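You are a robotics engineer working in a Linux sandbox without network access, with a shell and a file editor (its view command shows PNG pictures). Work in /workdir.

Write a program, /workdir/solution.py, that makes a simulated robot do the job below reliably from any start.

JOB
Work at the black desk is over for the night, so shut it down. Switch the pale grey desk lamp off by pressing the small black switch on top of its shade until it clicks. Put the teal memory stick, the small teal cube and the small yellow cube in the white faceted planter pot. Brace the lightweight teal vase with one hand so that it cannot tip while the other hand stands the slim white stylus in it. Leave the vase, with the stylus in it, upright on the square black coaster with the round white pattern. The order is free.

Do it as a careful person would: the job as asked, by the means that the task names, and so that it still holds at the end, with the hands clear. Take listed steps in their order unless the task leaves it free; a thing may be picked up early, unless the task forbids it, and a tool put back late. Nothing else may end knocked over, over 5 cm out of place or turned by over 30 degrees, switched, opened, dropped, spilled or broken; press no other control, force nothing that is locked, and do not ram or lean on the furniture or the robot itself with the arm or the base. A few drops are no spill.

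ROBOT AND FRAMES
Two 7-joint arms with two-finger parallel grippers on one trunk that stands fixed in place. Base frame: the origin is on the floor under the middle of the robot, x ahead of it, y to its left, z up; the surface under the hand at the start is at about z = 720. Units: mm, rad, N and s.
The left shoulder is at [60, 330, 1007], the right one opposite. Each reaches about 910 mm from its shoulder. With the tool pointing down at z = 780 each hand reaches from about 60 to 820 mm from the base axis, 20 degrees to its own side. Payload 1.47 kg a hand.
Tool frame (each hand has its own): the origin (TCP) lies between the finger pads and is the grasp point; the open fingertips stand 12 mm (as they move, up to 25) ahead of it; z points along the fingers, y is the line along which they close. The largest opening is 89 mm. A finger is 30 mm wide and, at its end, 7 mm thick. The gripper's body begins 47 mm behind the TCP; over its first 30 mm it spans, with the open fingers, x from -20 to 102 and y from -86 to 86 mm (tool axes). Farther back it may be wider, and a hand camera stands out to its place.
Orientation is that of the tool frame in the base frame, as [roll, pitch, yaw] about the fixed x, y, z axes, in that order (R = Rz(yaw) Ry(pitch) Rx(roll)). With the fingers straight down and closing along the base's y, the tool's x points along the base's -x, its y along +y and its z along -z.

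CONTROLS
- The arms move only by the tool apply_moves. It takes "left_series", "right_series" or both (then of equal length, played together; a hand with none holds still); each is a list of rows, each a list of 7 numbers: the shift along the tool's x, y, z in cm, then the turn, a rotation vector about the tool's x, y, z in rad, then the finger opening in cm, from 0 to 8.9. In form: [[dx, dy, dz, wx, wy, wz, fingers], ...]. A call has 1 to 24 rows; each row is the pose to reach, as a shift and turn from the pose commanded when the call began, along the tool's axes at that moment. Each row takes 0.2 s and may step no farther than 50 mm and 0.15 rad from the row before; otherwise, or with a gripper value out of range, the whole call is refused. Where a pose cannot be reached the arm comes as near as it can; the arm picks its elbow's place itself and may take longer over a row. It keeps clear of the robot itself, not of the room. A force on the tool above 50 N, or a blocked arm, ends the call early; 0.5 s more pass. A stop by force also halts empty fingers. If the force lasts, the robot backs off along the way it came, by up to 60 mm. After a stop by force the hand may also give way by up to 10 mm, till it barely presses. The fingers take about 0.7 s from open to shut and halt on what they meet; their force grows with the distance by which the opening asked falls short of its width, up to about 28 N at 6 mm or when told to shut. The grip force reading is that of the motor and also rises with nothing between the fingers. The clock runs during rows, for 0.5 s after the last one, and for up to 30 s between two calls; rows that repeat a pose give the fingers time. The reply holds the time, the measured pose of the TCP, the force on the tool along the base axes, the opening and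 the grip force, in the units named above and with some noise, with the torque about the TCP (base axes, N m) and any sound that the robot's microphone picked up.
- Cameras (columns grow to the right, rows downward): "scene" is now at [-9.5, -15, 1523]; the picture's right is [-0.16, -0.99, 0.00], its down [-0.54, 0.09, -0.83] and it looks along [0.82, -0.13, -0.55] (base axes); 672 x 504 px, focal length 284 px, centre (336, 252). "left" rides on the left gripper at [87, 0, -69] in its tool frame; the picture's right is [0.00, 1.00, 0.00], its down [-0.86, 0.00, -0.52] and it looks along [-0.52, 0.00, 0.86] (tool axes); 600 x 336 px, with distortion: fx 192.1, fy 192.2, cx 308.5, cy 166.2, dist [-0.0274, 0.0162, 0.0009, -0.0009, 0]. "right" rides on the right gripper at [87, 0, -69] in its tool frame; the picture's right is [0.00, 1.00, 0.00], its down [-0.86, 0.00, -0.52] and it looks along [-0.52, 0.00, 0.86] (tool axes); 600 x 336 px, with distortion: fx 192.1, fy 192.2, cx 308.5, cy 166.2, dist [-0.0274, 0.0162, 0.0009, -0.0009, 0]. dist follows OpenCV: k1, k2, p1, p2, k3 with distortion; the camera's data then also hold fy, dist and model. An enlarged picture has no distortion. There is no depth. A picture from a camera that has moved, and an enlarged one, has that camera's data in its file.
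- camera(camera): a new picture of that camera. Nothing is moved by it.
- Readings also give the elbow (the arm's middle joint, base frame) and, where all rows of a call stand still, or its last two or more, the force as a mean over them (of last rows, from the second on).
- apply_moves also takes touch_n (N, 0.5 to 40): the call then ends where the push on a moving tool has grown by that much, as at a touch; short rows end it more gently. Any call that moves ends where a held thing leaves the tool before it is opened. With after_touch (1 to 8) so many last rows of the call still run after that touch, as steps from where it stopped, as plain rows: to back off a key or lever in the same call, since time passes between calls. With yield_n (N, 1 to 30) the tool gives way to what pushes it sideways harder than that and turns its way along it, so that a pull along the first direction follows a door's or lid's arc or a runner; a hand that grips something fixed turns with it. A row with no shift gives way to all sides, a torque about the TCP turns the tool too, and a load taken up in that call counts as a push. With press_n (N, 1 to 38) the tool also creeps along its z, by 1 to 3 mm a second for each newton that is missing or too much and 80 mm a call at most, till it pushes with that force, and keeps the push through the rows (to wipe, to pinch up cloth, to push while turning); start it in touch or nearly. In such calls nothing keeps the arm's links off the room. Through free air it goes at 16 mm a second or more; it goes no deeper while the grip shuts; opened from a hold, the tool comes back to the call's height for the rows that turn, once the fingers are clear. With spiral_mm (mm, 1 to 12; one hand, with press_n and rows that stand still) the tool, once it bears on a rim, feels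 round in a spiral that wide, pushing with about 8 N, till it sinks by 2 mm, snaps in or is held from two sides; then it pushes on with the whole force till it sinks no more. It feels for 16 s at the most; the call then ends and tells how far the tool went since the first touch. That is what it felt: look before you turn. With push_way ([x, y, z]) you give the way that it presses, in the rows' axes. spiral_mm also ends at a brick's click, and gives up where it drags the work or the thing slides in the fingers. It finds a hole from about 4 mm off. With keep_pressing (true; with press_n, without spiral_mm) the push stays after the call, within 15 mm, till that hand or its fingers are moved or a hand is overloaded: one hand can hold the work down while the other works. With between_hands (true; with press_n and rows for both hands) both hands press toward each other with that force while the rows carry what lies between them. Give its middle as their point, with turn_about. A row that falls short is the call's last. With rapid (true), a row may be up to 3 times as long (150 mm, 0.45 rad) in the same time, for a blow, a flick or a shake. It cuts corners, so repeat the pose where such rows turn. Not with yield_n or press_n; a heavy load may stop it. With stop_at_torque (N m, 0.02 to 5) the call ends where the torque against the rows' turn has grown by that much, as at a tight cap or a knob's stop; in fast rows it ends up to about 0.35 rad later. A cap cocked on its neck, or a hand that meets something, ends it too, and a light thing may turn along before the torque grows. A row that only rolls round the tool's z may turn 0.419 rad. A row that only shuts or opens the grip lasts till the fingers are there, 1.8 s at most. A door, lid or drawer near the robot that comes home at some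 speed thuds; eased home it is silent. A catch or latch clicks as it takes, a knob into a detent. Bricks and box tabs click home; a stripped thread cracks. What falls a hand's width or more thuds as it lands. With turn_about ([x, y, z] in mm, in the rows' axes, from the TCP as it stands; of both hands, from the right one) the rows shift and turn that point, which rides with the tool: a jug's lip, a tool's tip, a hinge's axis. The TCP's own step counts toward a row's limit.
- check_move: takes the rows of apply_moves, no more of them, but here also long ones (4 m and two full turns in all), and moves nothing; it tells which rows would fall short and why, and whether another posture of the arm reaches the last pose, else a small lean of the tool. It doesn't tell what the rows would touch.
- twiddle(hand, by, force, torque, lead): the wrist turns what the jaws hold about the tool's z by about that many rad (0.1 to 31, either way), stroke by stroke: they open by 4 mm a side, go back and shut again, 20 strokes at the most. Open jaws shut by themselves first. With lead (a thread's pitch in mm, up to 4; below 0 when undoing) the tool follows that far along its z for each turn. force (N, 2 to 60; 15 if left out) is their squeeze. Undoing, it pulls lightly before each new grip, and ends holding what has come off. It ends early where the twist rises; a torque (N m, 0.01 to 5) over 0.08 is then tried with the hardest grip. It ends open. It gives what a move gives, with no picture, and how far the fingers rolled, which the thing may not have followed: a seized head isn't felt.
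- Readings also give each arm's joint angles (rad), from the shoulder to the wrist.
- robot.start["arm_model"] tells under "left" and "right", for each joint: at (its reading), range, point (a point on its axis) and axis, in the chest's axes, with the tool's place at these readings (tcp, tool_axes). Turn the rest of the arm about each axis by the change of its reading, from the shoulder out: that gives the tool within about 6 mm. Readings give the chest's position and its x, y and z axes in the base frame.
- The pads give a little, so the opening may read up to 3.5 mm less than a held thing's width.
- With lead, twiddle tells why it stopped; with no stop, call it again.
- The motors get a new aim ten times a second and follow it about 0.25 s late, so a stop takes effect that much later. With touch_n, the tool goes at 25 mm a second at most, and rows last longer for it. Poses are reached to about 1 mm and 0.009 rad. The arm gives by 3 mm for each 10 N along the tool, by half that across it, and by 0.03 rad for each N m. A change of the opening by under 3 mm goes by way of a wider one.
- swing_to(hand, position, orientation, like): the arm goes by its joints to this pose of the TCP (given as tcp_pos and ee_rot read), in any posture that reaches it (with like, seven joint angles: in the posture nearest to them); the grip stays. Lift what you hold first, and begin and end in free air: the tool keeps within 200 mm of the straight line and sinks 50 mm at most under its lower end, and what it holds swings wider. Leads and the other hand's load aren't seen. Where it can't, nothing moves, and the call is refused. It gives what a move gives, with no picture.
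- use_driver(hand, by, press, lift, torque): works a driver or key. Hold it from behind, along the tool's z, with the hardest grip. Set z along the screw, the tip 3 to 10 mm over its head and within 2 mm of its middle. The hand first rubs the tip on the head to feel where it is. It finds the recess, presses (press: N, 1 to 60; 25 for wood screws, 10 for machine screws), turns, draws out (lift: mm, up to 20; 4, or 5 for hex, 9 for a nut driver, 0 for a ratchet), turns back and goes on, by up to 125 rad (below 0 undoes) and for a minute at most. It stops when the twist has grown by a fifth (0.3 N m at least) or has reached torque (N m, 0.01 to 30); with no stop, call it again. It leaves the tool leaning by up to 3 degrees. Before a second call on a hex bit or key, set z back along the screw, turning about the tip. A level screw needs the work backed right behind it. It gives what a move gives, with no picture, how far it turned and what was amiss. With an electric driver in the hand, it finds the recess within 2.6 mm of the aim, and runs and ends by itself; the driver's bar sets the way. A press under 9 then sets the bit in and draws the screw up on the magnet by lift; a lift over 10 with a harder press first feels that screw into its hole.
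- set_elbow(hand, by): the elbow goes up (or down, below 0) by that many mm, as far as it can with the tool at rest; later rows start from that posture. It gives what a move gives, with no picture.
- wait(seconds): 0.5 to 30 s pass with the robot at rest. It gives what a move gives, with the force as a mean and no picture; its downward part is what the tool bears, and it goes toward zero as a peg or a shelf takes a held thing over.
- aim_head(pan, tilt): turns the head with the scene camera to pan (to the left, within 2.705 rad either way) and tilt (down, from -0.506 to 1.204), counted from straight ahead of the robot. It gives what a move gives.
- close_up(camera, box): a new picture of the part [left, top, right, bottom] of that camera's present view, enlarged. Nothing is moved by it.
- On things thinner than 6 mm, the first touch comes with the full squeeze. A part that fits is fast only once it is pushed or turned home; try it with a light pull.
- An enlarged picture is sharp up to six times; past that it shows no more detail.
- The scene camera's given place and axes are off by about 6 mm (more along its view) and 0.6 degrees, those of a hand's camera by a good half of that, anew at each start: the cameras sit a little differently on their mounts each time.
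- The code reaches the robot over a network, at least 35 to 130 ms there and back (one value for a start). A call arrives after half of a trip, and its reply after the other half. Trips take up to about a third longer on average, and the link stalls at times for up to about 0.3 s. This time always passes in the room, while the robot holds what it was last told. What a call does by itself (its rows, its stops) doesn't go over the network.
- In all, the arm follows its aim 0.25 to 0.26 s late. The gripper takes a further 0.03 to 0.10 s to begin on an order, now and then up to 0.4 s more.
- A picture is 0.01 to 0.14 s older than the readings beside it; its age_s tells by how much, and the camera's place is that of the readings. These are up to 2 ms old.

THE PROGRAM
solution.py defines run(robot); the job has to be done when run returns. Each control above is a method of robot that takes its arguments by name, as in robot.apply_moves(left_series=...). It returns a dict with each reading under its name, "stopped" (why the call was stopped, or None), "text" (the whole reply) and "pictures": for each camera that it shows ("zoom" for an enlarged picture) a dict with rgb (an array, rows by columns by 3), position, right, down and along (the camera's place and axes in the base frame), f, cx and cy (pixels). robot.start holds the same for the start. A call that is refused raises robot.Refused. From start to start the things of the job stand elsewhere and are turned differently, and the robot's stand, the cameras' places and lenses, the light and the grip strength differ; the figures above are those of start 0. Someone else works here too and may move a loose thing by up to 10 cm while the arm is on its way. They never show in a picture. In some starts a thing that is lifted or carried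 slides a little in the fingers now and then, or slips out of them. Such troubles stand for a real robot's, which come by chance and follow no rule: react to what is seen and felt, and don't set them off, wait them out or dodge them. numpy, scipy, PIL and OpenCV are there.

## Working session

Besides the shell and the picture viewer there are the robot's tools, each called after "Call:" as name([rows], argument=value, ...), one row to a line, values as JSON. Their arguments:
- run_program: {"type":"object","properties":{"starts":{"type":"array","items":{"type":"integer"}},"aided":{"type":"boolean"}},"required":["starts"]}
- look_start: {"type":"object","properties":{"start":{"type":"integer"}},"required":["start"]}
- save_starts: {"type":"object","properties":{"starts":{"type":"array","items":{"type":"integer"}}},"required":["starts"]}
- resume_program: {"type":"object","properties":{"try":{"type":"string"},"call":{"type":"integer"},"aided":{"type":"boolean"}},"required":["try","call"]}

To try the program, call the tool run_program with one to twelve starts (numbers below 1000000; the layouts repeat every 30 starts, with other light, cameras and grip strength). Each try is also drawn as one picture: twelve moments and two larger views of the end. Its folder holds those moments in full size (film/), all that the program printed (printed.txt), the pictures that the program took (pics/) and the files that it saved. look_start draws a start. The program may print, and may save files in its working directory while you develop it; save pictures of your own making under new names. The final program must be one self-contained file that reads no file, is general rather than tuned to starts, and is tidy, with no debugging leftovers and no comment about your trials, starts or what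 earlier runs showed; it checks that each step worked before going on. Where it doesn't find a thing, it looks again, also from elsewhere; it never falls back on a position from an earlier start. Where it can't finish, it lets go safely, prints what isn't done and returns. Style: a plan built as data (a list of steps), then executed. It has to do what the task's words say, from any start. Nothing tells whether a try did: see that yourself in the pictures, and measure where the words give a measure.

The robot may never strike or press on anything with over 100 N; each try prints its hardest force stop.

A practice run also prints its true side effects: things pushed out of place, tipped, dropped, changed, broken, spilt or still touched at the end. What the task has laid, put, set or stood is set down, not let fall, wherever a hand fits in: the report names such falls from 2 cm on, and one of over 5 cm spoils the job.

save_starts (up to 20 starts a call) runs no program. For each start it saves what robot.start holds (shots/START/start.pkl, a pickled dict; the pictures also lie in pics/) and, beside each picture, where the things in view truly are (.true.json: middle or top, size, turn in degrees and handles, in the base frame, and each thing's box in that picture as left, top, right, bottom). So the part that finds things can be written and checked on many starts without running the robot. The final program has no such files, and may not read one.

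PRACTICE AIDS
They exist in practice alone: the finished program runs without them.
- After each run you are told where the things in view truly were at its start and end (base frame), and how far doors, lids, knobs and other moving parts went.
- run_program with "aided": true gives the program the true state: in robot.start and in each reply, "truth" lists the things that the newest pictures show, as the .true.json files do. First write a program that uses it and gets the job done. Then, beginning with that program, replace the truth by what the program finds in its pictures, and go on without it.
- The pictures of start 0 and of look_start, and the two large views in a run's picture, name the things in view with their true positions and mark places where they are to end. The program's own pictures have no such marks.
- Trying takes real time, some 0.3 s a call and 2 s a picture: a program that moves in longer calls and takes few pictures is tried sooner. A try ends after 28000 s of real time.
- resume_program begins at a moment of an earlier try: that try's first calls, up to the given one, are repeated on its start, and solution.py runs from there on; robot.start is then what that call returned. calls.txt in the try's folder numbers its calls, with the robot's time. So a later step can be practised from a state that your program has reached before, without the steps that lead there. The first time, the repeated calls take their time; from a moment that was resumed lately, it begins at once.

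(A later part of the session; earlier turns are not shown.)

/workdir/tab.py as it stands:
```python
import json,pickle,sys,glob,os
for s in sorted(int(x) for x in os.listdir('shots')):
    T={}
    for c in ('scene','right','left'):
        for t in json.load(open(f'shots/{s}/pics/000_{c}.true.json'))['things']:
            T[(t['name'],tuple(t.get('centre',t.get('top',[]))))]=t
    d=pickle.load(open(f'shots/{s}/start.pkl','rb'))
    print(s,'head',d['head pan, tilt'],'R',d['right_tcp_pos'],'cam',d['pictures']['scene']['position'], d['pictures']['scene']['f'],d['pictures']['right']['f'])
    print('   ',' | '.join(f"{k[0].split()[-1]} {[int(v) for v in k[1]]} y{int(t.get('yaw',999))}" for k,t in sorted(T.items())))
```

```bash
cd /workdir && cat dev/util.py mont.py dev/fake.py dev/offline.py; ls runs runs/010_start31/pics | head -120
```

```text
import json,pickle,numpy as np,cv2
from PIL import Image
def loadpic(path):
    p=json.load(open(path[:-4]+'.json')); p['rgb']=np.array(Image.open(path).convert('RGB'))
    for k in ('position','right','down','along','dist'):
        if k in p: p[k]=np.array(p[k],float)
    return p
def proj(p,X):
    X=np.asarray(X,float)-p['position']
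    z=X@p['along']; x=X@p['right']/z; y=X@p['down']/z
    if p.get('dist') is not None:
        k1,k2,p1,p2,k3=p['dist']; r2=x*x+y*y; g=1+k1*r2+k2*r2*r2
        x,y=x*g+2*p1*x*y+p2*(r2+2*x*x),y*g+p1*(r2+2*y*y)+2*p2*x*y
    return np.stack([p['cx']+p['f']*x,p['cy']+p.get('fy',p['f'])*y],-1)
def ray(p,u,v):
    x=(u-p['cx'])/p['f'];y=(v-p['cy'])/p.get('fy',p['f'])
    if p.get('dist') is not None:
        x,y=cv2.undistortPoints(np.array([[[x,y]]],float),np.eye(3),p['dist'])[0,0]
    d=p['along']+x*p['right']+y*p['down']; return d/np.linalg.norm(d)
def onz(p,u,v,z):
    d=ray(p,u,v); return p['position']+d*(z-p['position'][2])/d[2]
def stand(s):
    "room->base rotation and shift"
    s%=30
    if s==14: return 0.,np.array([0,-200.,0])
    T=[t for c in ('scene','right','left') for t in json.load(open(f'/workdir/shots/{s}/pics/000_{c}.true.json'))['things'] if t['name']=='masking tape roll'][0]
    a=np.radians(T['yaw']+90)
    return a,np.array(T['centre'])-Rz(a)@[525,-615,1080]
def Rz(a): return np.array([[np.cos(a),-np.sin(a),0],[np.sin(a),np.cos(a),0],[0,0,1]])
def inroom(p,s):
    a,t=stand(s); R=Rz(a).T; q=dict(p); q['position']=R@(p['position']-t)
    for k in ('right','down','along'): q[k]=R@p[k]
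    return q
def ortho(p,z,x0,x1,y0,y1,res=1.,grid=100):
    X,Y=np.meshgrid(np.arange(x1,x0,-res),np.arange(y1,y0,-res),indexing='ij')
    uv=proj(p,np.stack([X,Y,X*0+z],-1)).astype(np.float32)
    im=cv2.remap(p['rgb'],uv[...,0]-.5,uv[...,1]-.5,cv2.INTER_CUBIC)
    if grid:
        for x in range(int(np.ceil(x0/grid))*grid,x1,grid):
            r=int((x1-x)/res); cv2.line(im,(0,r),(im.shape[1],r),(255,255,0),1); cv2.putText(im,str(x),(2,r-2),0,.4,(255,255,0))
        for y in range(int(np.ceil(y0/grid))*grid,y1,grid):
            c=int((y1-y)/res); cv2.line(im,(c,0),(c,im.shape[0]),(255,255,0),1); cv2.putText(im,str(y),(c+2,12),0,.4,(255,255,0))
    return im
def tri(rays):
    A=np.zeros((3,3));b=np.zeros(3)
    for o,d in rays:
        M=np.eye(3)-np.outer(d,d);A+=M;b+=M@o
    X=np.linalg.solve(A,b)
    return X,[np.linalg.norm(np.cross(X-o,d)) for o,d in rays]
import sys
from PIL import Image, ImageDraw
def mont(files,out='pics/m.png',cols=3,w=None):
    ims=[Image.open(f).convert('RGB') for f in files]
    if w: ims=[i.resize((w,int(i.height*w/i.width)),Image.LANCZOS) for i in ims]
    W=max(i.width for i in ims);H=max(i.height for i in ims)
    cols=min(cols,len(ims))
    M=Image.new('RGB',(W*cols,H*((len(ims)+cols-1)//cols)))
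    for k,(i,f) in enumerate(zip(ims,files)):
        ImageDraw.Draw(i).text((3,3),f.split('/')[-1],fill=(255,0,255))
        M.paste(i,(W*(k%cols),H*(k//cols)))
    M.save(out)
if __name__=='__main__':
    a=sys.argv[1:]; cols=3; w=None
    while a[0].startswith('-'):
        if a[0][1]=='c': cols=int(a[0][2:])
        if a[0][1]=='w': w=int(a[0][2:])
        a=a[1:]
    mont(a,cols=cols,w=w)
"A kinematic stand-in for the robot, to try plans offline."
import os,pickle,json,numpy as np,time
from scipy.spatial.transform import Rotation
WID={'test cube':21,'memory stick':17,'stylus':8,'printed vase':83}
class Fake:
    class Refused(Exception): pass
    def __init__(s,start,S,verbose=True):
        s.start=pickle.load(open(f'/workdir/shots/{start%30}/start.pkl','rb')); s.S=S; s.v=verbose
        s.arms={h:S['Arm'](h,s.start) for h in ('left','right')}; s.t=0; s.n=0; s.hold={'left':None,'right':None}; s.hook=None; s.swings=0; s.ax={}; s.rng=np.random.default_rng(start); s.trouble=start>=30; s.moves=2; s.slips=1
        s.T=json.load(open(f'/workdir/shots/{start%30}/pics/000_scene.true.json'))['things']
        for c in ('right','left'):
            s.T+=[t for t in json.load(open(f'/workdir/shots/{start%30}/pics/000_{c}.true.json'))['things'] if t['name'] not in [u['name'] for u in s.T]]
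        s.start['truth']=json.loads(json.dumps(s.T)); s.r=dict(s.start)
    def _set(s,h,q):
        T=s.arms[h].tool_poses(q[None])[0]
        s.r[h+'_joint angles']=list(q); s.r[h+'_tcp_pos']=list(T[:3,3]); s.r[h+'_ee_rot']=list(Rotation.from_matrix(T[:3,:3]).as_euler('xyz'))
        if s.hold[h]:
            for (t,c),a in zip(s.hold[h],s.ax[h]):
                t['centre']=list(T[:3,:3]@c+T[:3,3]); a=T[:3,:3]@a; t['yaw']=np.degrees(np.arctan2(a[1],a[0]))
        if s.hook: s.hook(h,q)
    def _rep(s,**k): s.n+=1; return dict(s.r,stopped=None,text='click' if 0 else '',pictures=k.get('p',{}),time=round(s.t,1),truth=json.loads(json.dumps(s.T)))
    def swing_to(s,hand,position,orientation,like):
        d=np.abs(np.array(like)-s.r[hand+'_joint angles']).max(); s.t+=.6+d*1.2; s.swings+=1
        s._set(hand,np.array(like)); return s._rep()
    def apply_moves(s,**k):
        for h in s.arms:
            rows=k.get(h+'_series')
            if not rows: continue
            q=np.array(s.r[h+'_joint angles']);T0=s.arms[h].tool_poses(q[None])[0]; s.t+=.5+.2*len(rows); prev=np.zeros(6)
            for row in rows:
                assert np.linalg.norm(np.array(row[:3])-prev[:3])<=5 and (Rotation.from_rotvec(prev[3:]).inv()*Rotation.from_rotvec(row[3:6])).magnitude()<=.15,'row too long'; prev=np.array(row[:6])
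                T=T0@s.S['pose'](Rotation.from_rotvec(row[3:6]).as_matrix(),np.array(row[:3])*10)
                q,ok=s.arms[h].solve(q[None],T,8);q=q[0]
                if not ok[0]: print('  FALLS SHORT',h,np.round(T[:3,3]),q.round(2))
                if not s.hold[h]: s.r[h+'_opening']=row[6]*10
                elif row[6]>0: s.hold[h]=None; s.r[h+'_opening']=row[6]*10
                s._set(h,q)
            if rows[-1][6]==0 and not s.hold[h] and len(rows)==1:
                c=[(np.linalg.norm((T[:3,3]-t['centre'])[:2])-(60 if t['name']=='stylus' else 0),i) for i,t in enumerate(s.T) if t['name'] in WID and abs(T[2,3]-t['centre'][2])<60]
                c=[(abs(d),i) for d,i in c if abs(d)<20]
                if c:
                    t=s.T[min(c)[1]]; ts=[t]+[u for u in s.T if t['name']=='printed vase' and u['name']=='stylus' and u['centre'][2]>770 and h=='right']
                    s.hold[h]=[(u,T[:3,:3].T@(u['centre']-T[:3,3])) for u in ts]; s.r[h+'_opening']=WID[t['name']]
                    if t['name']=='printed vase': s.r[h+'_opening']=83 if T[2,3]<800 else 68
                    if t['name']=='memory stick' and abs(np.cos(np.radians(t['yaw']))*T[0,1]+np.sin(np.radians(t['yaw']))*T[1,1])>.7: s.r[h+'_opening']=53
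                    s.ax[h]=[T[:3,:3].T@[np.cos(np.radians(u['yaw'])),np.sin(np.radians(u['yaw'])),0] for u in ts]
            if s.trouble and len(rows)>8:
                if s.hold[h] and s.slips and s.hold[h][0][0]['name']!='printed vase' and s.rng.random()<.12 and not 'touch_n' in k:
                    t=s.hold[h][0][0]; s.hold[h]=None; s.r[h+'_opening']=0; s.slips-=1; t['centre'][2]=724; s.shove(t,60,'slip'); return dict(s._rep(),stopped='the held thing left the tool')
                near=[t for t in s.T if t['name'] in (*WID,'coaster','printed planter') and 50<np.linalg.norm(T[:3,3]-t['centre'])<150 and s.loose(t)]
                if near and s.moves and s.rng.random()<.25 and not 'touch_n' in k: s.moves-=1; s.shove(near[s.rng.integers(len(near))],100,'move')
        return s._rep()
    def loose(s,t):
        return all(t is not u for h in s.hold.values() for u,_ in h or []) and all(u is t or np.hypot(*np.subtract(u['centre'],t['centre'])[:2])>25 for u in s.T)
    def shove(s,t,by,what):
        S=s.S; w=s.worker; name={'printed vase':'vase','printed planter':'planter','test cube':'teal cube'}.get(t['name'],t['name']); r={'vase':50,'planter':48,'coaster':60,'stylus':10}.get(name,25)
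        others=w.in_room(S['FURNITURE'].values())+[x for u in s.T if u is not t for n in [{'printed vase':'vase','printed planter':'planter','test cube':'teal cube'}.get(u['name'],u['name'])] if n in S['KINDS'] for x in S['Thing'](n,S['at_height'](u['centre'],720),np.radians(u['yaw'])).solids()]
        for _ in range(200):
            c=np.array(t['centre'])+S['heading'](s.rng.uniform(0,7))*s.rng.uniform(.4,1)*by; P=np.array([S['at_height'](c,725)+k*S['heading'](np.radians(t['yaw']))*(name=='stylus') for k in (-83,-40,0,40,83)])
            L=S['carry'](np.linalg.inv(w.desk_frame),P)
            if S['gap_to'](others,P).min()>r+8 and L[:,:2].min()>r*.7 and L[:,0].max()<430 and L[:,1].max()<500:
                print(what,name,np.round(t['centre'][:2]),np.round(c[:2])); t['centre']=list(c); return
    def camera(s,camera): return s._rep(p={camera:s.start['pictures'][camera]})
    def __getattr__(s,n):
        return lambda **k: s._rep()
def load():
    S={}; exec(compile(open(os.environ.get('SOL','/workdir/solution.py')).read(),'solution.py','exec'),S); return S
import sys,io,os,time,contextlib,traceback; sys.path.insert(0,'/workdir/dev'); os.chdir('/tmp')
from fake import *
S=load(); Body=S['Body']
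def one(s,verbose):
    S['RANDOM']=np.random.default_rng(s); f=Fake(s,S); W=[]; init=S['Watcher'].__init__
    def i2(self,r): init(self,r); W.append(self); f.worker=self
    S['Watcher'].__init__=i2; low={}; stage=['']
    def hook(h,q):
        w=W[0]; old=w.readings; w.readings={**old,**f.r}
        sp=w.space(h,max(f.r[h+'_opening'],1),without=list(w.things)+['lamp cap','vase']); sp.load=None; soft=sp.soft; sp.soft=[]
        g=sp.clearance(q[None],True)[0]; m,r=w.arms[h].balls(q[None],f.r[h+'_opening']); lead=(S['gap_to'](soft,m)-r).min(); w.readings=old
        if g<8: print('   TIGHT',h,round(g),np.round(f.r[h+'_tcp_pos']))
        low['gap']=min(low.get('gap',99),g); low['lead']=min(low.get('lead',99),lead); low['strain']=max(low.get('strain',0),sp.strain(q[None])[0])
    f.hook=hook; out=io.StringIO(); t=time.time(); res='ok'
    try:
        with contextlib.redirect_stdout(sys.stdout if verbose else out): S['run'](f)
    except Exception as e:
        res=repr(e)+' '+' '.join(x.name for x in traceback.extract_tb(e.__traceback__)[1:] if x.name!='_w')
        if verbose: traceback.print_exc()
    S['Watcher'].__init__=init; o=out.getvalue()
    print(s,res,'sim %.0f cpu %.0f calls %d swings %d'%(f.t,time.time()-t,f.n,f.swings),{k:round(float(v),1) for k,v in low.items()},'short',o.count('FALLS'),[l[14:] for l in o.split('\n') if l.startswith(('== carry','== put_'))][:-1],[l for l in o.split('\n') if l and l[0] not in ' =' and not l.startswith(('desk','cubes','The desk'))],flush=True)
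    open(f'/tmp/off{s}.txt','w').write(o)
a=sys.argv[1:]; v='-v' in a
for s in [int(x) for x in a if x!='-v']: one(s,v)
runs:
003_start0
004_start0
005_start0
006_start0
007_start0
008_start0
009_start0
010_start31
010_start47
010_start59

runs/010_start31/pics:
000_left.json
000_left.png
000_right.json
000_right.png
000_scene.json
000_scene.png
005_right.json
005_right.png
007_right.json
007_right.png
011_right.json
011_right.png
017_right.json
017_right.png
020_zoom.json
020_zoom.png
022_right.json
022_right.png
030_right.json
030_right.png
037_right.json
037_right.png
040_right.json
040_right.png
047_right.json
047_right.png
053_right.json
053_right.png
056_right.json
056_right.png
067_zoom.json
067_zoom.png
070_right.json
070_right.png
080_zoom.json
080_zoom.png
082_right.json
082_right.png
092_zoom.json
092_zoom.png
096_right.json
096_right.png
112_right.json
112_right.png
121_zoom.json
121_zoom.png
124_right.json
124_right.png
135_left.json
135_left.png
139_left.json
139_left.png
158_zoom.json
158_zoom.png
160_right.json
160_right.png
167_zoom.json
167_zoom.png
171_right.json
171_right.png
179_right.json
179_right.png
186_right.json
186_right.png
191_zoom.json
191_zoom.png
195_right.json
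195_right.png
205_zoom.json
205_zoom.png
208_right.json
208_right.png
217_zoom.json
217_zoom.png
219_right.json
219_right.png
228_zoom.json
228_zoom.png
232_right.json
232_right.png
246_right.json
246_right.png
255_zoom.json
255_zoom.png
259_right.json
259_right.png
272_right.json
272_right.png
281_zoom.json
281_zoom.png
283_right.json
283_right.png
292_zoom.json
292_zoom.png
296_right.json
296_right.png
303_right.json
303_right.png
309_right.json
309_right.png
314_zoom.json
314_zoom.png
316_right.json
316_right.png
325_zoom.json
325_zoom.png
327_right.json
```

```bash
cd /workdir && cut -c1-200 runs/010_start31/printed.txt | sed -n 130,185p; python3 mont.py -c2 -w900 runs/010_start31/pics/{070_right,080_zoom,082_right,124_right,135_left,139_left}.png
```

```text
  [92] t=177.3 (0+2s) apply r1 [236.9, -57.1, 747.7] F=[1.3, -1.5, 0.1] w=26.9 q=[0.8, 0.0, 0.1, 2.8, -0.9, 0.2, -1.6]  
  [93] t=178.7 (0+11s) apply r1 [235.0, -56.8, 750.2] F=[-3.55, -0.81, 5.31] w=15.4 q=[0.8, 0.0, 0.1, 2.8, -0.9, 0.2, -1.6]  
      MOVED stylus [300.0, -43.0, 724.0] -> [295.0, -60.0, 770.0]
Setback: the right fingers missed the stylus.
== recover
  [94] t=180.2 (0+12s) apply r1 [236.0, -56.5, 751.6] F=[-0.48, -1.08, 11.22] w=24.4 q=[0.8, 0.0, 0.1, 2.8, -0.8, 0.2, -1.6]  
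      MOVED stylus [295.0, -60.0, 770.0] -> [313.0, -53.0, 724.0]
  [95] t=182.0 (0+14s) apply r6 [221.3, -61.9, 831.9] F=[1.1, 0.1, 0.4] w=23.1 q=[1.0, -0.4, 0.1, 2.9, -0.3, 0.5, -2.0]  
== park left
== park right
  [96] t=185.4 (1+7s) apply r10 [329.6, -330.2, 1050.3] F=[0.5, 0.1, -0.9] w=23.1 q=[0.6, -0.8, -0.4, 2.4, -0.3, 1.5, -2.1]  
  [97] close_up scene pic 20
== stand_stylus
== pick stylus 
  [98] t=192.2 (6+7s) apply r10 [234.0, -63.1, 820.6] F=[0.0, -0.3, -0.2] w=27.3 q=[1.0, -0.3, 0.0, 2.9, -0.4, 0.5, -1.9]  
  [99] camera right pic 21
  [100] t=193.6 (0+2s) apply r4 [243.8, -59.8, 763.7] F=[0.4, -0.2, 0.4] w=27.3 q=[0.9, -0.0, 0.1, 2.8, -0.7, 0.3, -1.7]  
  [101] t=195.9 (0+6s) apply r8 [247.0, -62.2, 747.8] F=[-0.5, -0.8, 1.6] w=27.3 q=[0.9, 0.1, 0.0, 2.8, -0.9, 0.2, -1.5] stopped in row 8 (right hand): the force on the tool changed by as much as was 
  [102] t=196.7 (0+3s) apply r1 [247.0, -62.2, 748.7] F=[-0.3, 0.9, 0.1] w=27.3 q=[0.9, 0.0, 0.0, 2.8, -0.9, 0.2, -1.5]  
  [103] t=198.0 (0+4s) apply r1 [249.3, -61.6, 750.0] F=[-2.6, -6.79, 27.24] w=8.7 q=[0.9, 0.0, 0.0, 2.8, -0.8, 0.2, -1.5] stopped in row 1 (right hand): the force on the tool passed its limit at 104 
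      MOVED stylus [313.0, -55.0, 724.0] -> [336.0, -55.0, 4.0]
  [104] t=199.2 (0+6s) apply r3 [246.2, -62.1, 782.1] F=[0.7, -0.3, -0.3] w=2.9 q=[0.9, -0.1, 0.1, 2.8, -0.5, 0.3, -1.8]  ['stops so far: 1, the hardest at 104 N']
  [105] t=204.9 (2+31s) apply r18 [367.3, 22.4, 1016.1] F=[-0.7, -0.7, -0.1] w=2.9 q=[0.5, 0.1, -0.2, 2.2, 1.3, 1.6, -2.3]  ['stops so far: 1, the hardest at 104 N']
== brace_vase 
  [106] t=206.1 (0+8s) apply l1 [327.1, 330.3, 1229.7] F=[0.0, -0.11, -0.22] w=40.4 q=[1.5, -0.9, -0.6, 1.7, -0.5, 2.2, -2.3]  ['stops so far: 1, the hardest at 104 N']
  [107] t=211.3 (1+35s) apply l18 [365.2, 119.0, 827.7] F=[0.8, -1.1, 0.1] w=40.4 q=[1.8, -1.1, -2.0, 2.6, 0.4, 0.7, -2.3]  ['stops so far: 1, the hardest at 104 N']
  [108] t=212.5 (0+8s) apply l1 [364.6, 119.2, 827.4] F=[-0.14, -0.05, 0.14] w=89.1 q=[1.8, -1.1, -2.0, 2.6, 0.4, 0.7, -2.3]  ['stops so far: 1, the hardest at 104 N']
  [109] camera left pic 22
  [110] t=214.3 (0+11s) apply l6 [356.5, 47.9, 813.3] F=[-0.4, 0.4, 0.7] w=89.1 q=[2.0, -1.3, -2.0, 2.6, 0.5, 0.4, -2.3]  ['stops so far: 1, the hardest at 104 N']
  [111] t=215.8 (0+11s) apply l1 [356.2, 48.2, 814.8] F=[-0.05, 0.16, 2.75] w=66.0 q=[2.0, -1.3, -2.0, 2.6, 0.4, 0.4, -2.3]  ['stops so far: 1, the hardest at 104 N']
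== lower_stylus [-138.   -0.   56.] [-1. -0.  0.]
  [112] camera left pic 23
     {'name': 'stylus', 'centre': [336.0, -55.0, 4.0], 'size': [166.0, 9.0, 9.0], 'yaw': -53.0, 'tilt': 23, 'foot_top_z': [-2.0, 10.0]} tip [-138.2   -0.    56.4] -> [-1082.    -0.   177.]
  [113] t=221.2 (0+37s) apply r24 [358.5, 37.8, 1205.3] F=[-0.2, -0.6, -0.1] w=2.9 q=[0.5, -0.1, -0.2, 1.9, 1.3, 1.7, -1.9]  ['stops so far: 1, the hardest at 104 N']
  [114] t=226.6 (0+47s) apply r24 [355.3, 49.6, 1390.7] F=[5.2, -0.5, -8.3] w=2.9 q=[0.5, -0.0, -0.2, 1.4, 1.4, 1.8, -1.4]  ['stops so far: 1, the hardest at 104 N']
  [115] t=228.6 (0+19s) apply r24 [349.2, 53.8, 1442.3] F=[3.6, 3.0, -6.0] w=2.9 q=[0.5, 0.1, -0.2, 1.2, 1.4, 1.8, -1.3] stopped in row 8 (left hand): the arm was blocked (hand on something outside); 
Setback: the right hand did not arrive: stopped in row 8 (left hand): the arm was blocked (hand on something outside); the commanded pose is now the measured one.
== recover
== put_aside
  [116] t=234.0 (0+38s) apply r24 [346.4, 53.0, 1090.7] F=[0.3, 0.4, -0.7] w=2.9 q=[0.5, -0.0, -0.1, 2.1, 1.3, 1.6, -2.1]  ['the left wrist leant on something, up to 8 N', 'stops so far: 2, the hardes
  [117] t=235.6 (0+11s) apply r5 [348.2, 54.4, 1017.5] F=[0.0, 0.3, -0.3] w=2.9 q=[0.5, 0.1, -0.1, 2.2, 1.3, 1.5, -2.3]  ['stops so far: 2, the hardest at 104 N']
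  [118] t=242.7 (2+57s) apply r22 [452.5, -290.9, 797.5] F=[1.6, 5.7, 3.4] w=2.9 q=[0.5, 0.2, -0.4, 2.3, 0.2, 0.8, 0.2]  ['the left wrist leant on something, up to 24 N', 'stops so far: 2, the hardest
  [119] t=243.7 (0+12s) apply r2 [452.4, -285.7, 777.9] F=[3.7, 14.6, 6.2] w=2.9 q=[0.5, 0.3, -0.4, 2.3, 0.3, 0.8, 0.2]  ['stops so far: 2, the hardest at 104 N']
  [120] t=245.1 (0+13s) apply r13 [454.6, -283.4, 774.7] F=[0.9, 3.2, 1.2] w=2.9 q=[0.5, 0.3, -0.4, 2.3, 0.3, 0.8, 0.2] stopped in row 4 (right hand): the force on the tool changed by as much as was a
  [121] t=246.9 (0+15s) apply r1 [455.3, -282.8, 775.7] F=[0.02, 0.76, 0.08] w=14.3 q=[0.5, 0.3, -0.4, 2.3, 0.3, 0.8, 0.2]  ['stops so far: 2, the hardest at 104 N']
  [122] t=248.2 (0+10s) apply r4 [465.6, -290.7, 831.4] F=[0.1, 0.8, -0.4] w=14.3 q=[0.5, 0.2, -0.4, 2.3, 0.2, 0.9, 0.3]  ['stops so far: 2, the hardest at 104 N']
  [123] t=249.2 (0+7s) apply l1 [346.8, 44.4, 816.9] F=[-3.6, 0.81, -0.07] w=88.5 q=[2.0, -1.3, -2.0, 2.6, 0.5, 0.4, -2.3]  ['stops so far: 2, the hardest at 104 N']
  [124] t=250.8 (0+12s) apply l5 [356.8, 112.3, 846.3] F=[-4.4, -1.7, 1.9] w=88.5 q=[1.7, -1.1, -1.9, 2.6, 0.4, 0.6, -2.2]  ['stops so far: 2, the hardest at 104 N']
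== park left
  [125] t=251.9 (0+8s) apply l1 [357.5, 112.6, 846.4] F=[-4.4, -1.45, 1.27] w=39.2 q=[1.7, -1.1, -1.9, 2.6, 0.4, 0.6, -2.2]  ['stops so far: 2, the hardest at 104 N']
  [126] t=255.1 (1+21s) apply l10 [332.1, 330.5, 1047.5] F=[0.4, 0.0, -1.1] w=39.2 q=[1.2, -0.8, -1.1, 2.1, -0.1, 1.8, -2.1]  ['stops so far: 2, the hardest at 104 N']
== park right
  [127] t=258.0 (1+20s) apply r7 [331.1, -329.4, 1051.9] F=[0.0, 0.3, 0.9] w=14.5 q=[0.5, -0.2, -0.3, 2.0, -0.2, 1.9, -0.2]  ['stops so far: 2, the hardest at 104 N']
  [128] close_up scene pic 24
== stand_stylus
== pick stylus 
```

View /workdir/pics/m.png

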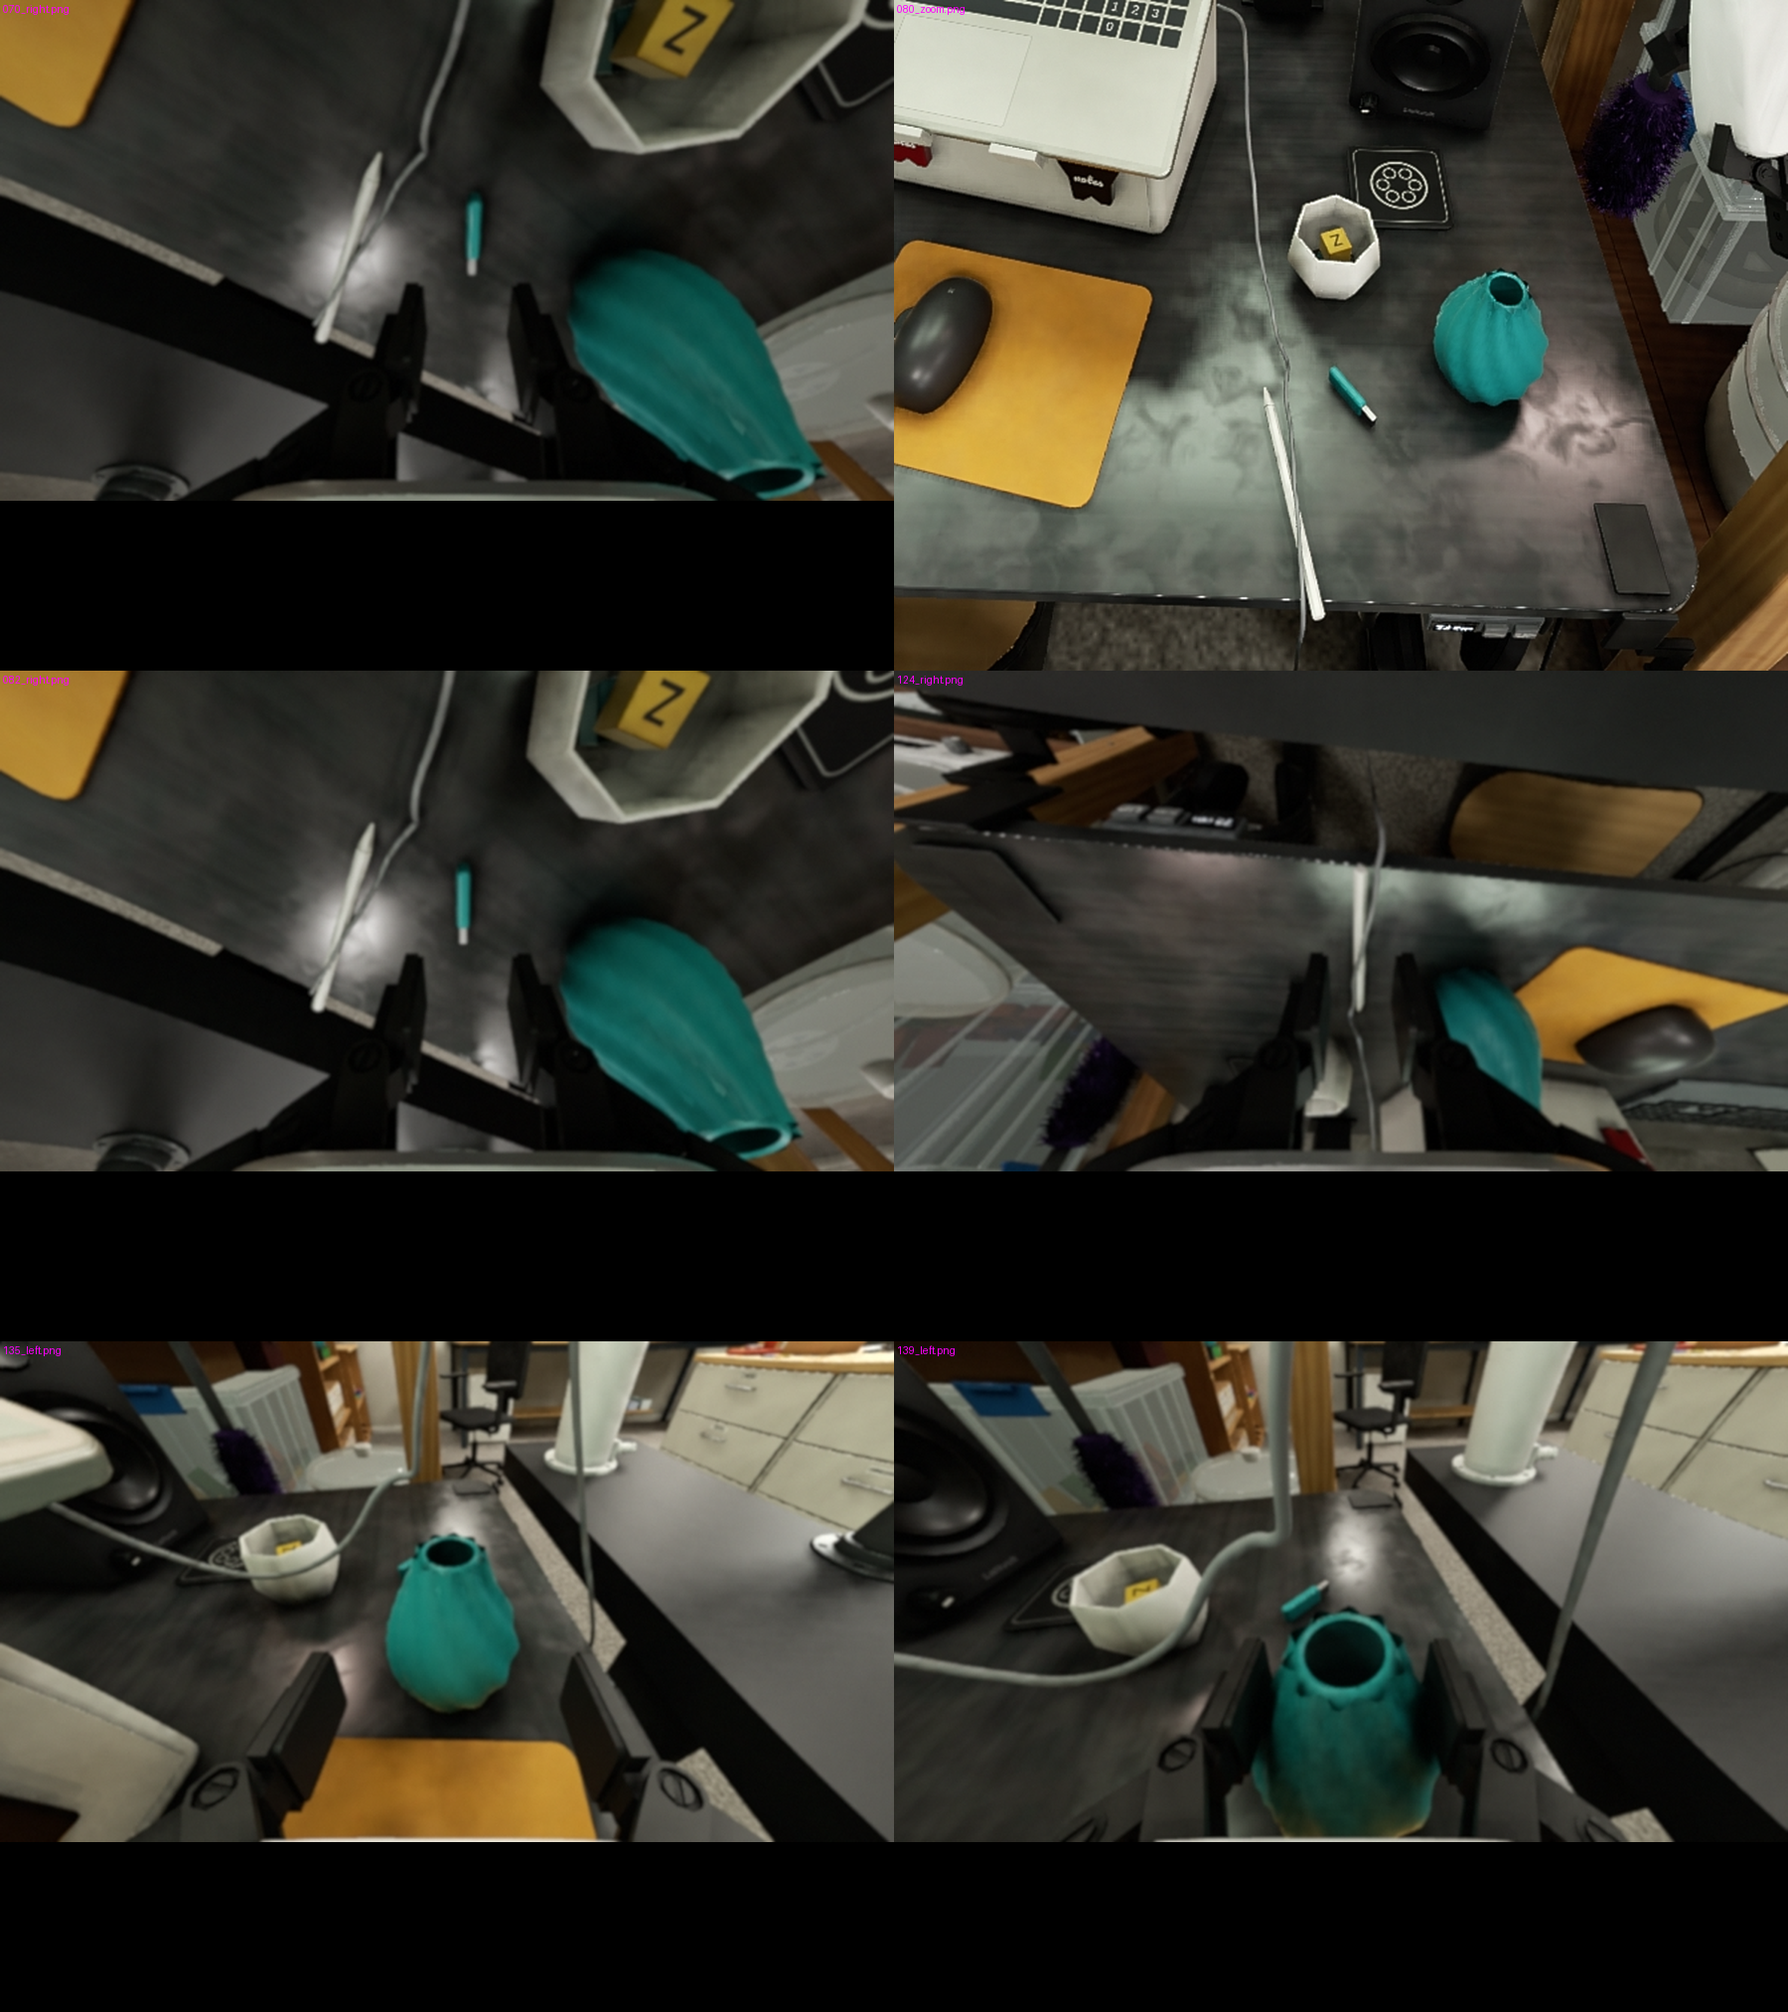

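```bash
cd /workdir && python3 mont.py -c2 -w900 runs/010_start31/pics/{020_zoom,022_right,056_right,067_zoom}.png; python3 tab.py | head -70
```

```text
0 head [-0.161, 0.585] R [327.0, -329.8, 1229.3] cam [  -9.5  -15.  1523. ] 283.8 192.1
    coaster [640, -210, 722] y-90 | roll [525, -615, 1080] y-90 | stick [425, -111, 724] y-102 | box [398, -575, 1074] y-86 | planter [654, -98, 752] y104 | vase [551, -315, 780] y-164 | stylus [407, -230, 724] y81 | cube [302, -164, 731] y-117 | cube [539, -99, 731] y-95
1 head [-0.019, 0.67] R [327.2, -330.0, 1229.4] cam [ -11.4   -1.7 1515. ] 239.5 192.1
    coaster [590, -160, 722] y-90 | head [709, -545, 1331] y999 | laptop [603, 206, 949] y-102 | lid [708, 184, 1131] y999 | roll [475, -565, 1080] y-90 | stick [410, 7, 724] y-169 | box [348, -525, 1074] y-86 | planter [493, -87, 752] y86 | vase [405, -209, 780] y83 | stylus [296, -44, 724] y-171 | cube [273, -181, 731] y144 | cube [296, 39, 731] y56
2 head [-0.04, 0.611] R [327.0, -329.9, 1229.3] cam [  -9.2   -3.7 1520.5] 275.3 192.1
    coaster [590, -160, 722] y-90 | head [709, -545, 1331] y999 | laptop [603, 206, 949] y-102 | lid [708, 184, 1131] y999 | roll [475, -565, 1080] y-90 | stick [309, -105, 724] y67 | box [348, -525, 1074] y-86 | planter [536, -49, 752] y-96 | vase [340, -306, 780] y-172 | stylus [404, -10, 724] y-98 | cube [353, 34, 731] y85 | cube [426, -157, 731] y168
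3 head [-0.134, 0.59] R [327.0, -330.1, 1229.4] cam [  -9.3  -12.6 1522.5] 290.4 192.1
    coaster [624, -224, 722] y162 | roll [525, -615, 1080] y-90 | stick [346, -4, 724] y-132 | box [398, -575, 1074] y-86 | planter [696, -102, 752] y93 | vase [497, -325, 780] y-170 | stylus [321, -220, 724] y81 | cube [379, -99, 731] y-30 | cube [438, -146, 731] y-144
4 head [-0.258, 0.588] R [327.0, -329.9, 1229.5] cam [ -11.5  -23.9 1522.5] 257.6 192.1
    coaster [672, 3, 722] y175 | laptop [653, 256, 949] y-102 | roll [525, -515, 1080] y-90 | stick [314, -79, 724] y-63 | box [398, -475, 1074] y-86 | planter [563, -40, 752] y-78 | vase [467, -217, 780] y-17 | stylus [412, -65, 724] y92 | cube [311, 88, 731] y-170 | cube [599, 47, 731] y-21
5 head [-0.489, 0.6] R [327.0, -329.9, 1229.6] cam [ -19.7  -43.8 1521.5] 282.9 192.1
    coaster [640, -210, 722] y-90 | roll [525, -615, 1080] y-90 | stick [358, -89, 724] y39 | box [398, -575, 1074] y-86 | planter [557, -100, 752] y-37 | vase [457, -283, 780] y31 | stylus [502, -211, 724] y-180 | cube [307, -151, 731] y168 | cube [313, -211, 731] y-51
6 head [-0.365, 0.597] R [327.1, -329.9, 1229.3] cam [ -14.8  -33.4 1521.9] 281.3 192.1
    coaster [640, -110, 722] y-90 | laptop [653, 256, 949] y-102 | roll [525, -515, 1080] y-90 | stick [413, 98, 724] y-15 | box [398, -475, 1074] y-86 | planter [521, -106, 752] y-93 | vase [510, -228, 780] y136 | stylus [338, -223, 729] y-86 | cube [348, 25, 733] y105 | cube [404, -140, 731] y-13
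7 head [-0.208, 0.613] R [327.2, -329.9, 1229.6] cam [ -11.2  -19.2 1520.3] 261.5 192.1
    coaster [634, -33, 722] y170 | laptop [653, 256, 949] y-102 | roll [525, -515, 1080] y-90 | stick [348, -22, 724] y-22 | box [398, -475, 1074] y-86 | planter [489, -149, 752] y-162 | vase [392, -244, 780] y-124 | stylus [450, 32, 724] y94 | cube [293, 71, 731] y-56 | cube [355, -93, 731] y-28
8 head [-0.014, 0.621] R [327.1, -329.9, 1229.5] cam [-9.6000e+00 -1.3000e+00  1.5196e+03] 269.3 192.1
    coaster [640, -237, 722] y174 | laptop [653, 206, 949] y-102 | roll [525, -565, 1080] y-90 | stick [408, -46, 724] y-123 | box [398, -525, 1074] y-86 | planter [619, -120, 752] y96 | vase [316, -245, 780] y87 | stylus [302, -14, 724] y85 | cube [380, -141, 731] y-35 | cube [456, -210, 731] y135
9 head [-0.286, 0.606] R [327.0, -330.1, 1229.3] cam [ -12.7  -26.3 1521.1] 259.9 192.1
    coaster [594, -214, 722] y-177 | head [709, -545, 1331] y999 | laptop [603, 206, 949] y-102 | lid [708, 184, 1131] y999 | roll [475, -565, 1080] y-90 | stick [339, -50, 724] y22 | box [348, -525, 1074] y-86 | planter [453, -74, 752] y-114 | vase [437, -230, 780] y-162 | stylus [288, -224, 724] y123 | cube [265, -61, 731] y37 | cube [407, 9, 731] y-49
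10 head [-0.33, 0.595] R [327.0, -329.9, 1229.2] cam [ -13.7  -30.3 1522. ] 257.9 192.1
    coaster [640, -160, 722] y-90 | laptop [653, 206, 949] y-102 | roll [525, -565, 1080] y-90 | stick [312, 47, 724] y-84 | box [398, -525, 1074] y-86 | planter [475, -61, 752] y86 | vase [567, -289, 780] y-18 | stylus [394, -105, 724] y98 | cube [308, -133, 731] y4 | cube [350, 11, 731] y-109
11 head [-0.072, 0.602] R [327.0, -330.0, 1229.3] cam [  -9.1   -6.6 1521.3] 277.2 192.1
    coaster [640, -210, 722] y-90 | roll [525, -615, 1080] y-90 | stick [411, -137, 724] y-10 | box [398, -575, 1074] y-86 | planter [576, -93, 752] y-22 | vase [536, -319, 780] y-94 | stylus [326, -259, 724] y-131 | cube [331, -29, 731] y11 | cube [404, -33, 731] y76
12 head [-0.438, 0.572] R [327.1, -330.0, 1229.4] cam [ -16.7  -39.8 1524.1] 264.1 192.1
    coaster [640, -110, 722] y-90 | laptop [653, 256, 949] y-102 | roll [525, -515, 1080] y-90 | stick [434, -10, 724] y-24 | box [398, -475, 1074] y-86 | planter [559, -8, 752] y-92 | vase [496, -170, 780] y117 | stylus [379, -259, 724] y31 | cube [355, -55, 731] y178 | cube [436, 75, 731] y-122
13 head [-0.143, 0.627] R [327.0, -330.0, 1229.5] cam [ -10.7  -13.2 1519. ] 265.1 192.1
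    coaster [523, -51, 722] y23 | button [528, -680, 1089] y999 | head [709, -495, 1331] y999 | laptop [603, 256, 949] y-102 | lid [708, 234, 1131] y999 | roll [475, -515, 1080] y-90 | stick [409, 57, 724] y135 | box [348, -475, 1074] y-86 | planter [675, 0, 752] y5 | vase [532, -245, 780] y-53 | stylus [362, -211, 724] y111 | cube [249, -50, 731] y27 | cube [340, -15, 731] y133
14 head [-0.866, 0.628] R [327.0, -329.8, 1229.6] cam [ -42.3  -70.2 1518.9] 256.3 192.1
    coaster [640, -410, 722] y-90 | stick [405, -336, 724] y-171 | planter [578, -301, 752] y-167 | vase [471, -443, 780] y-14 | stylus [344, -490, 724] y-67 | cube [314, -96, 731] y65 | cube [432, -247, 731] y-88
15 head [-0.445, 0.602] R [327.0, -330.0, 1229.3] cam [ -17.9  -40.  1521.3] 264.6 192.1
    coaster [611, -243, 722] y86 | laptop [653, 206, 949] y-102 | roll [525, -565, 1080] y-90 | stick [366, 49, 724] y150 | box [398, -525, 1074] y-86 | planter [528, -75, 752] y-17 | vase [471, -288, 780] y21 | stylus [348, -192, 724] y-122 | cube [292, -48, 731] y-7 | cube [323, 2, 731] y-29
16 head [0.0, 0.56] R [327.0, -330.2, 1229.3] cam [  -7.5    0.  1525.2] 288.9 192.1
    coaster [640, -160, 722] y-90 | laptop [653, 206, 949] y-102 | roll [525, -565, 1080] y-90 | stick [393, -138, 724] y78 | box [398, -525, 1074] y-86 | planter [561, -48, 752] y-129 | vase [621, -274, 780] y68 | stylus [416, -295, 724] y155 | cube [461, -108, 731] y113 | cube [463, 55, 731] y120
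17 head [-0.183, 0.606] R [327.0, -330.0, 1229.4] cam [ -10.5  -17.  1521. ] 280.0 192.1
    coaster [698, 8, 722] y-90 | laptop [653, 256, 949] y-102 | roll [525, -515, 1080] y-90 | stick [439, -76, 724] y-170 | box [398, -475, 1074] y-86 | planter [437, -9, 752] y-102 | vase [482, -176, 780] y-109 | stylus [339, -89, 724] y109 | cube [342, 91, 731] y-26 | cube [622, -17, 731] y-99
18 head [-0.483, 0.653] R [326.9, -330.0, 1229.5] cam [ -21.1  -42.5 1516.6] 249.6 192.1
    coaster [553, -136, 722] y162 | head [709, -545, 1331] y999 | laptop [603, 206, 949] y-102 | lid [708, 184, 1131] y999 | roll [475, -565, 1080] y-90 | stick [282, -5, 724] y76 | box [348, -525, 1074] y-86 | planter [331, -95, 752] y90 | vase [510, -278, 780] y-78 | stylus [367, -271, 724] y-110 | cube [378, -35, 731] y-99 | cube [403, -78, 731] y5
19 head [0.103, 0.599] R [326.9, -329.9, 1229.6] cam [  -9.2    9.5 1521.7] 284.0 192.1
    coaster [643, -65, 722] y-93 | laptop [653, 256, 949] y-102 | roll [525, -515, 1080] y-90 | stick [390, 66, 724] y43 | box [398, -475, 1074] y-86 | planter [465, -21, 752] y79 | vase [516, -174, 780] y-16 | stylus [374, -63, 724] y-75 | cube [335, 86, 731] y-75 | cube [542, -24, 731] y104
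20 head [-0.08, 0.661] R [326.9, -330.0, 1229.3] cam [ -11.3   -7.3 1515.8] 244.8 192.1
    coaster [536, -115, 722] y-5 | head [709, -545, 1331] y999 | laptop [603, 206, 949] y-102 | lid [708, 184, 1131] y999 | roll [475, -565, 1080] y-90 | stick [247, -15, 724] y161 | box [348, -525, 1074] y-86 | planter [405, -69, 752] y-91 | vase [477, -309, 780] y-85 | stylus [315, -156, 724] y176 | cube [374, 11, 731] y-13 | cube [385, -213, 731] y-42
21 head [-0.148, 0.597] R [327.0, -330.1, 1229.6] cam [  -9.7  -13.9 1521.8] 273.9 192.1
    coaster [638, -156, 722] y-98 | roll [525, -615, 1080] y-90 | stick [411, -142, 724] y152 | box [398, -575, 1074] y-86 | planter [520, -150, 752] y-90 | vase [466, -278, 780] y112 | stylus [345, -170, 724] y99 | cube [350, -5, 731] y-121 | cube [412, 4, 731] y-143
22 head [-0.579, 0.607] R [327.0, -330.2, 1229.2] cam [ -24.2  -50.9 1520.8] 260.7 192.1
    coaster [590, -260, 722] y-90 | head [748, -269, 1303] y999 | roll [475, -665, 1080] y-90 | stick [382, -222, 724] y-2 | box [348, -625, 1074] y-86 | planter [585, -146, 752] y-154 | vase [406, -316, 780] y-59 | stylus [330, -134, 724] y159 | cube [269, -219, 731] y26 | cube [519, -275, 731] y126
23 head [-0.311, 0.651] R [327.0, -330.1, 1229.6] cam [ -15.   -28.  1516.8] 238.6 192.1
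    coaster [582, -234, 722] y93 | button [528, -680, 1089] y999 | head [709, -495, 1331] y999 | laptop [603, 256, 949] y-102 | lid [708, 234, 1131] y999 | roll [475, -515, 1080] y-90 | stick [360, 87, 724] y-8 | box [348, -475, 1074] y-86 | planter [497, 16, 752] y5 | vase [465, -234, 780] y-29 | stylus [323, -143, 724] y-115 | cube [256, 162, 731] y134 | cube [290, 51, 731] y-7
24 head [0.066, 0.611] R [327.1, -330.0, 1229.4] cam [  -9.3    6.1 1520.6] 261.6 192.1
    coaster [640, -160, 722] y-90 | laptop [653, 206, 949] y-102 | roll [525, -565, 1080] y-90 | stick [399, -77, 724] y-119 | box [398, -525, 1074] y-86 | planter [505, -124, 752] y-176 | vase [485, -261, 780] y-22 | stylus [323, -101, 724] y-76 | cube [457, -49, 731] y68 | cube [658, -52, 731] y-99
25 head [-0.524, 0.639] R [327.1, -330.0, 1229.4] cam [ -22.5  -46.  1517.9] 235.9 192.1
    coaster [587, -207, 722] y-97 | head [709, -545, 1331] y999 | laptop [603, 206, 949] y-102 | lid [708, 184, 1131] y999 | roll [475, -565, 1080] y-90 | stick [344, -49, 724] y45 | box [348, -525, 1074] y-86 | planter [473, -175, 752] y110 | vase [341, -289, 780] y-41 | stylus [300, -120, 724] y173 | cube [256, 35, 731] y-88 | cube [591, -62, 731] y158
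26 head [-0.415, 0.578] R [326.8, -329.9, 1229.5] cam [ -16.   -38.  1523.5] 257.2 192.1
    coaster [479, -173, 722] y77 | head [748, -219, 1303] y999 | laptop [603, 156, 949] y-102 | lid [708, 134, 1131] y999 | roll [475, -615, 1080] y-90 | stick [349, -197, 724] y-115 | box [348, -575, 1074] y-86 | planter [579, -344, 752] y131 | vase [460, -300, 780] y-90 | stylus [323, -370, 724] y-180 | cube [300, -191, 731] y159 | cube [476, -76, 731] y-162
27 head [-0.319, 0.641] R [326.9, -330.0, 1229.2] cam [ -14.9  -28.8 1517.7] 256.6 192.1
    coaster [569, -208, 722] y-96 | button [528, -680, 1089] y999 | head [709, -495, 1331] y999 | laptop [603, 256, 949] y-102 | lid [708, 234, 1131] y999 | roll [475, -515, 1080] y-90 | stick [397, 71, 724] y-149 | box [348, -475, 1074] y-86 | planter [416, -34, 752] y138 | vase [460, -200, 780] y-90 | stylus [323, -176, 724] y146 | cube [269, -12, 731] y-142 | cube [558, -17, 731] y88
28 head [0.091, 0.672] R [327.1, -330.0, 1229.4] cam [ -11.8    8.2 1515. ] 238.6 192.1
    coaster [590, -160, 722] y-90 | head [709, -545, 1331] y999 | laptop [603, 206, 949] y-102 | lid [708, 184, 1131] y999 | roll [475, -565, 1080] y-90 | stick [394, -37, 724] y118 | box [348, -525, 1074] y-86 | planter [460, -151, 752] y-30 | vase [572, -264, 780] y89 | stylus [276, -145, 724] y-99 | cube [241, 145, 731] y80 | cube [401, 48, 731] y-48
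29 head [-0.752, 0.541] R [186.2, -710.2, 1229.4] cam [ -32.6  -64.9 1526.9] 267.1 192.1
    coaster [650, -445, 722] y-130 | bed [283, -990, 1138] y999 | arm [302, -1041, 1334] y999 | button [101, -946, 1103] y999 | button [73, -974, 1103] y999 | button [140, -890, 1089] y999 | head [399, -887, 1331] y999 | roll [219, -735, 1080] y-135 | stick [495, -168, 724] y-31 | box [158, -617, 1074] y-131 | jug [-65, -854, 1165] y-135 | planter [517, -364, 752] y-170 | vase [368, -441, 780] y130 | stylus [377, -344, 724] y-135 | cube [406, -226, 731] y-8 | cube [496, -470, 731] y-54
```

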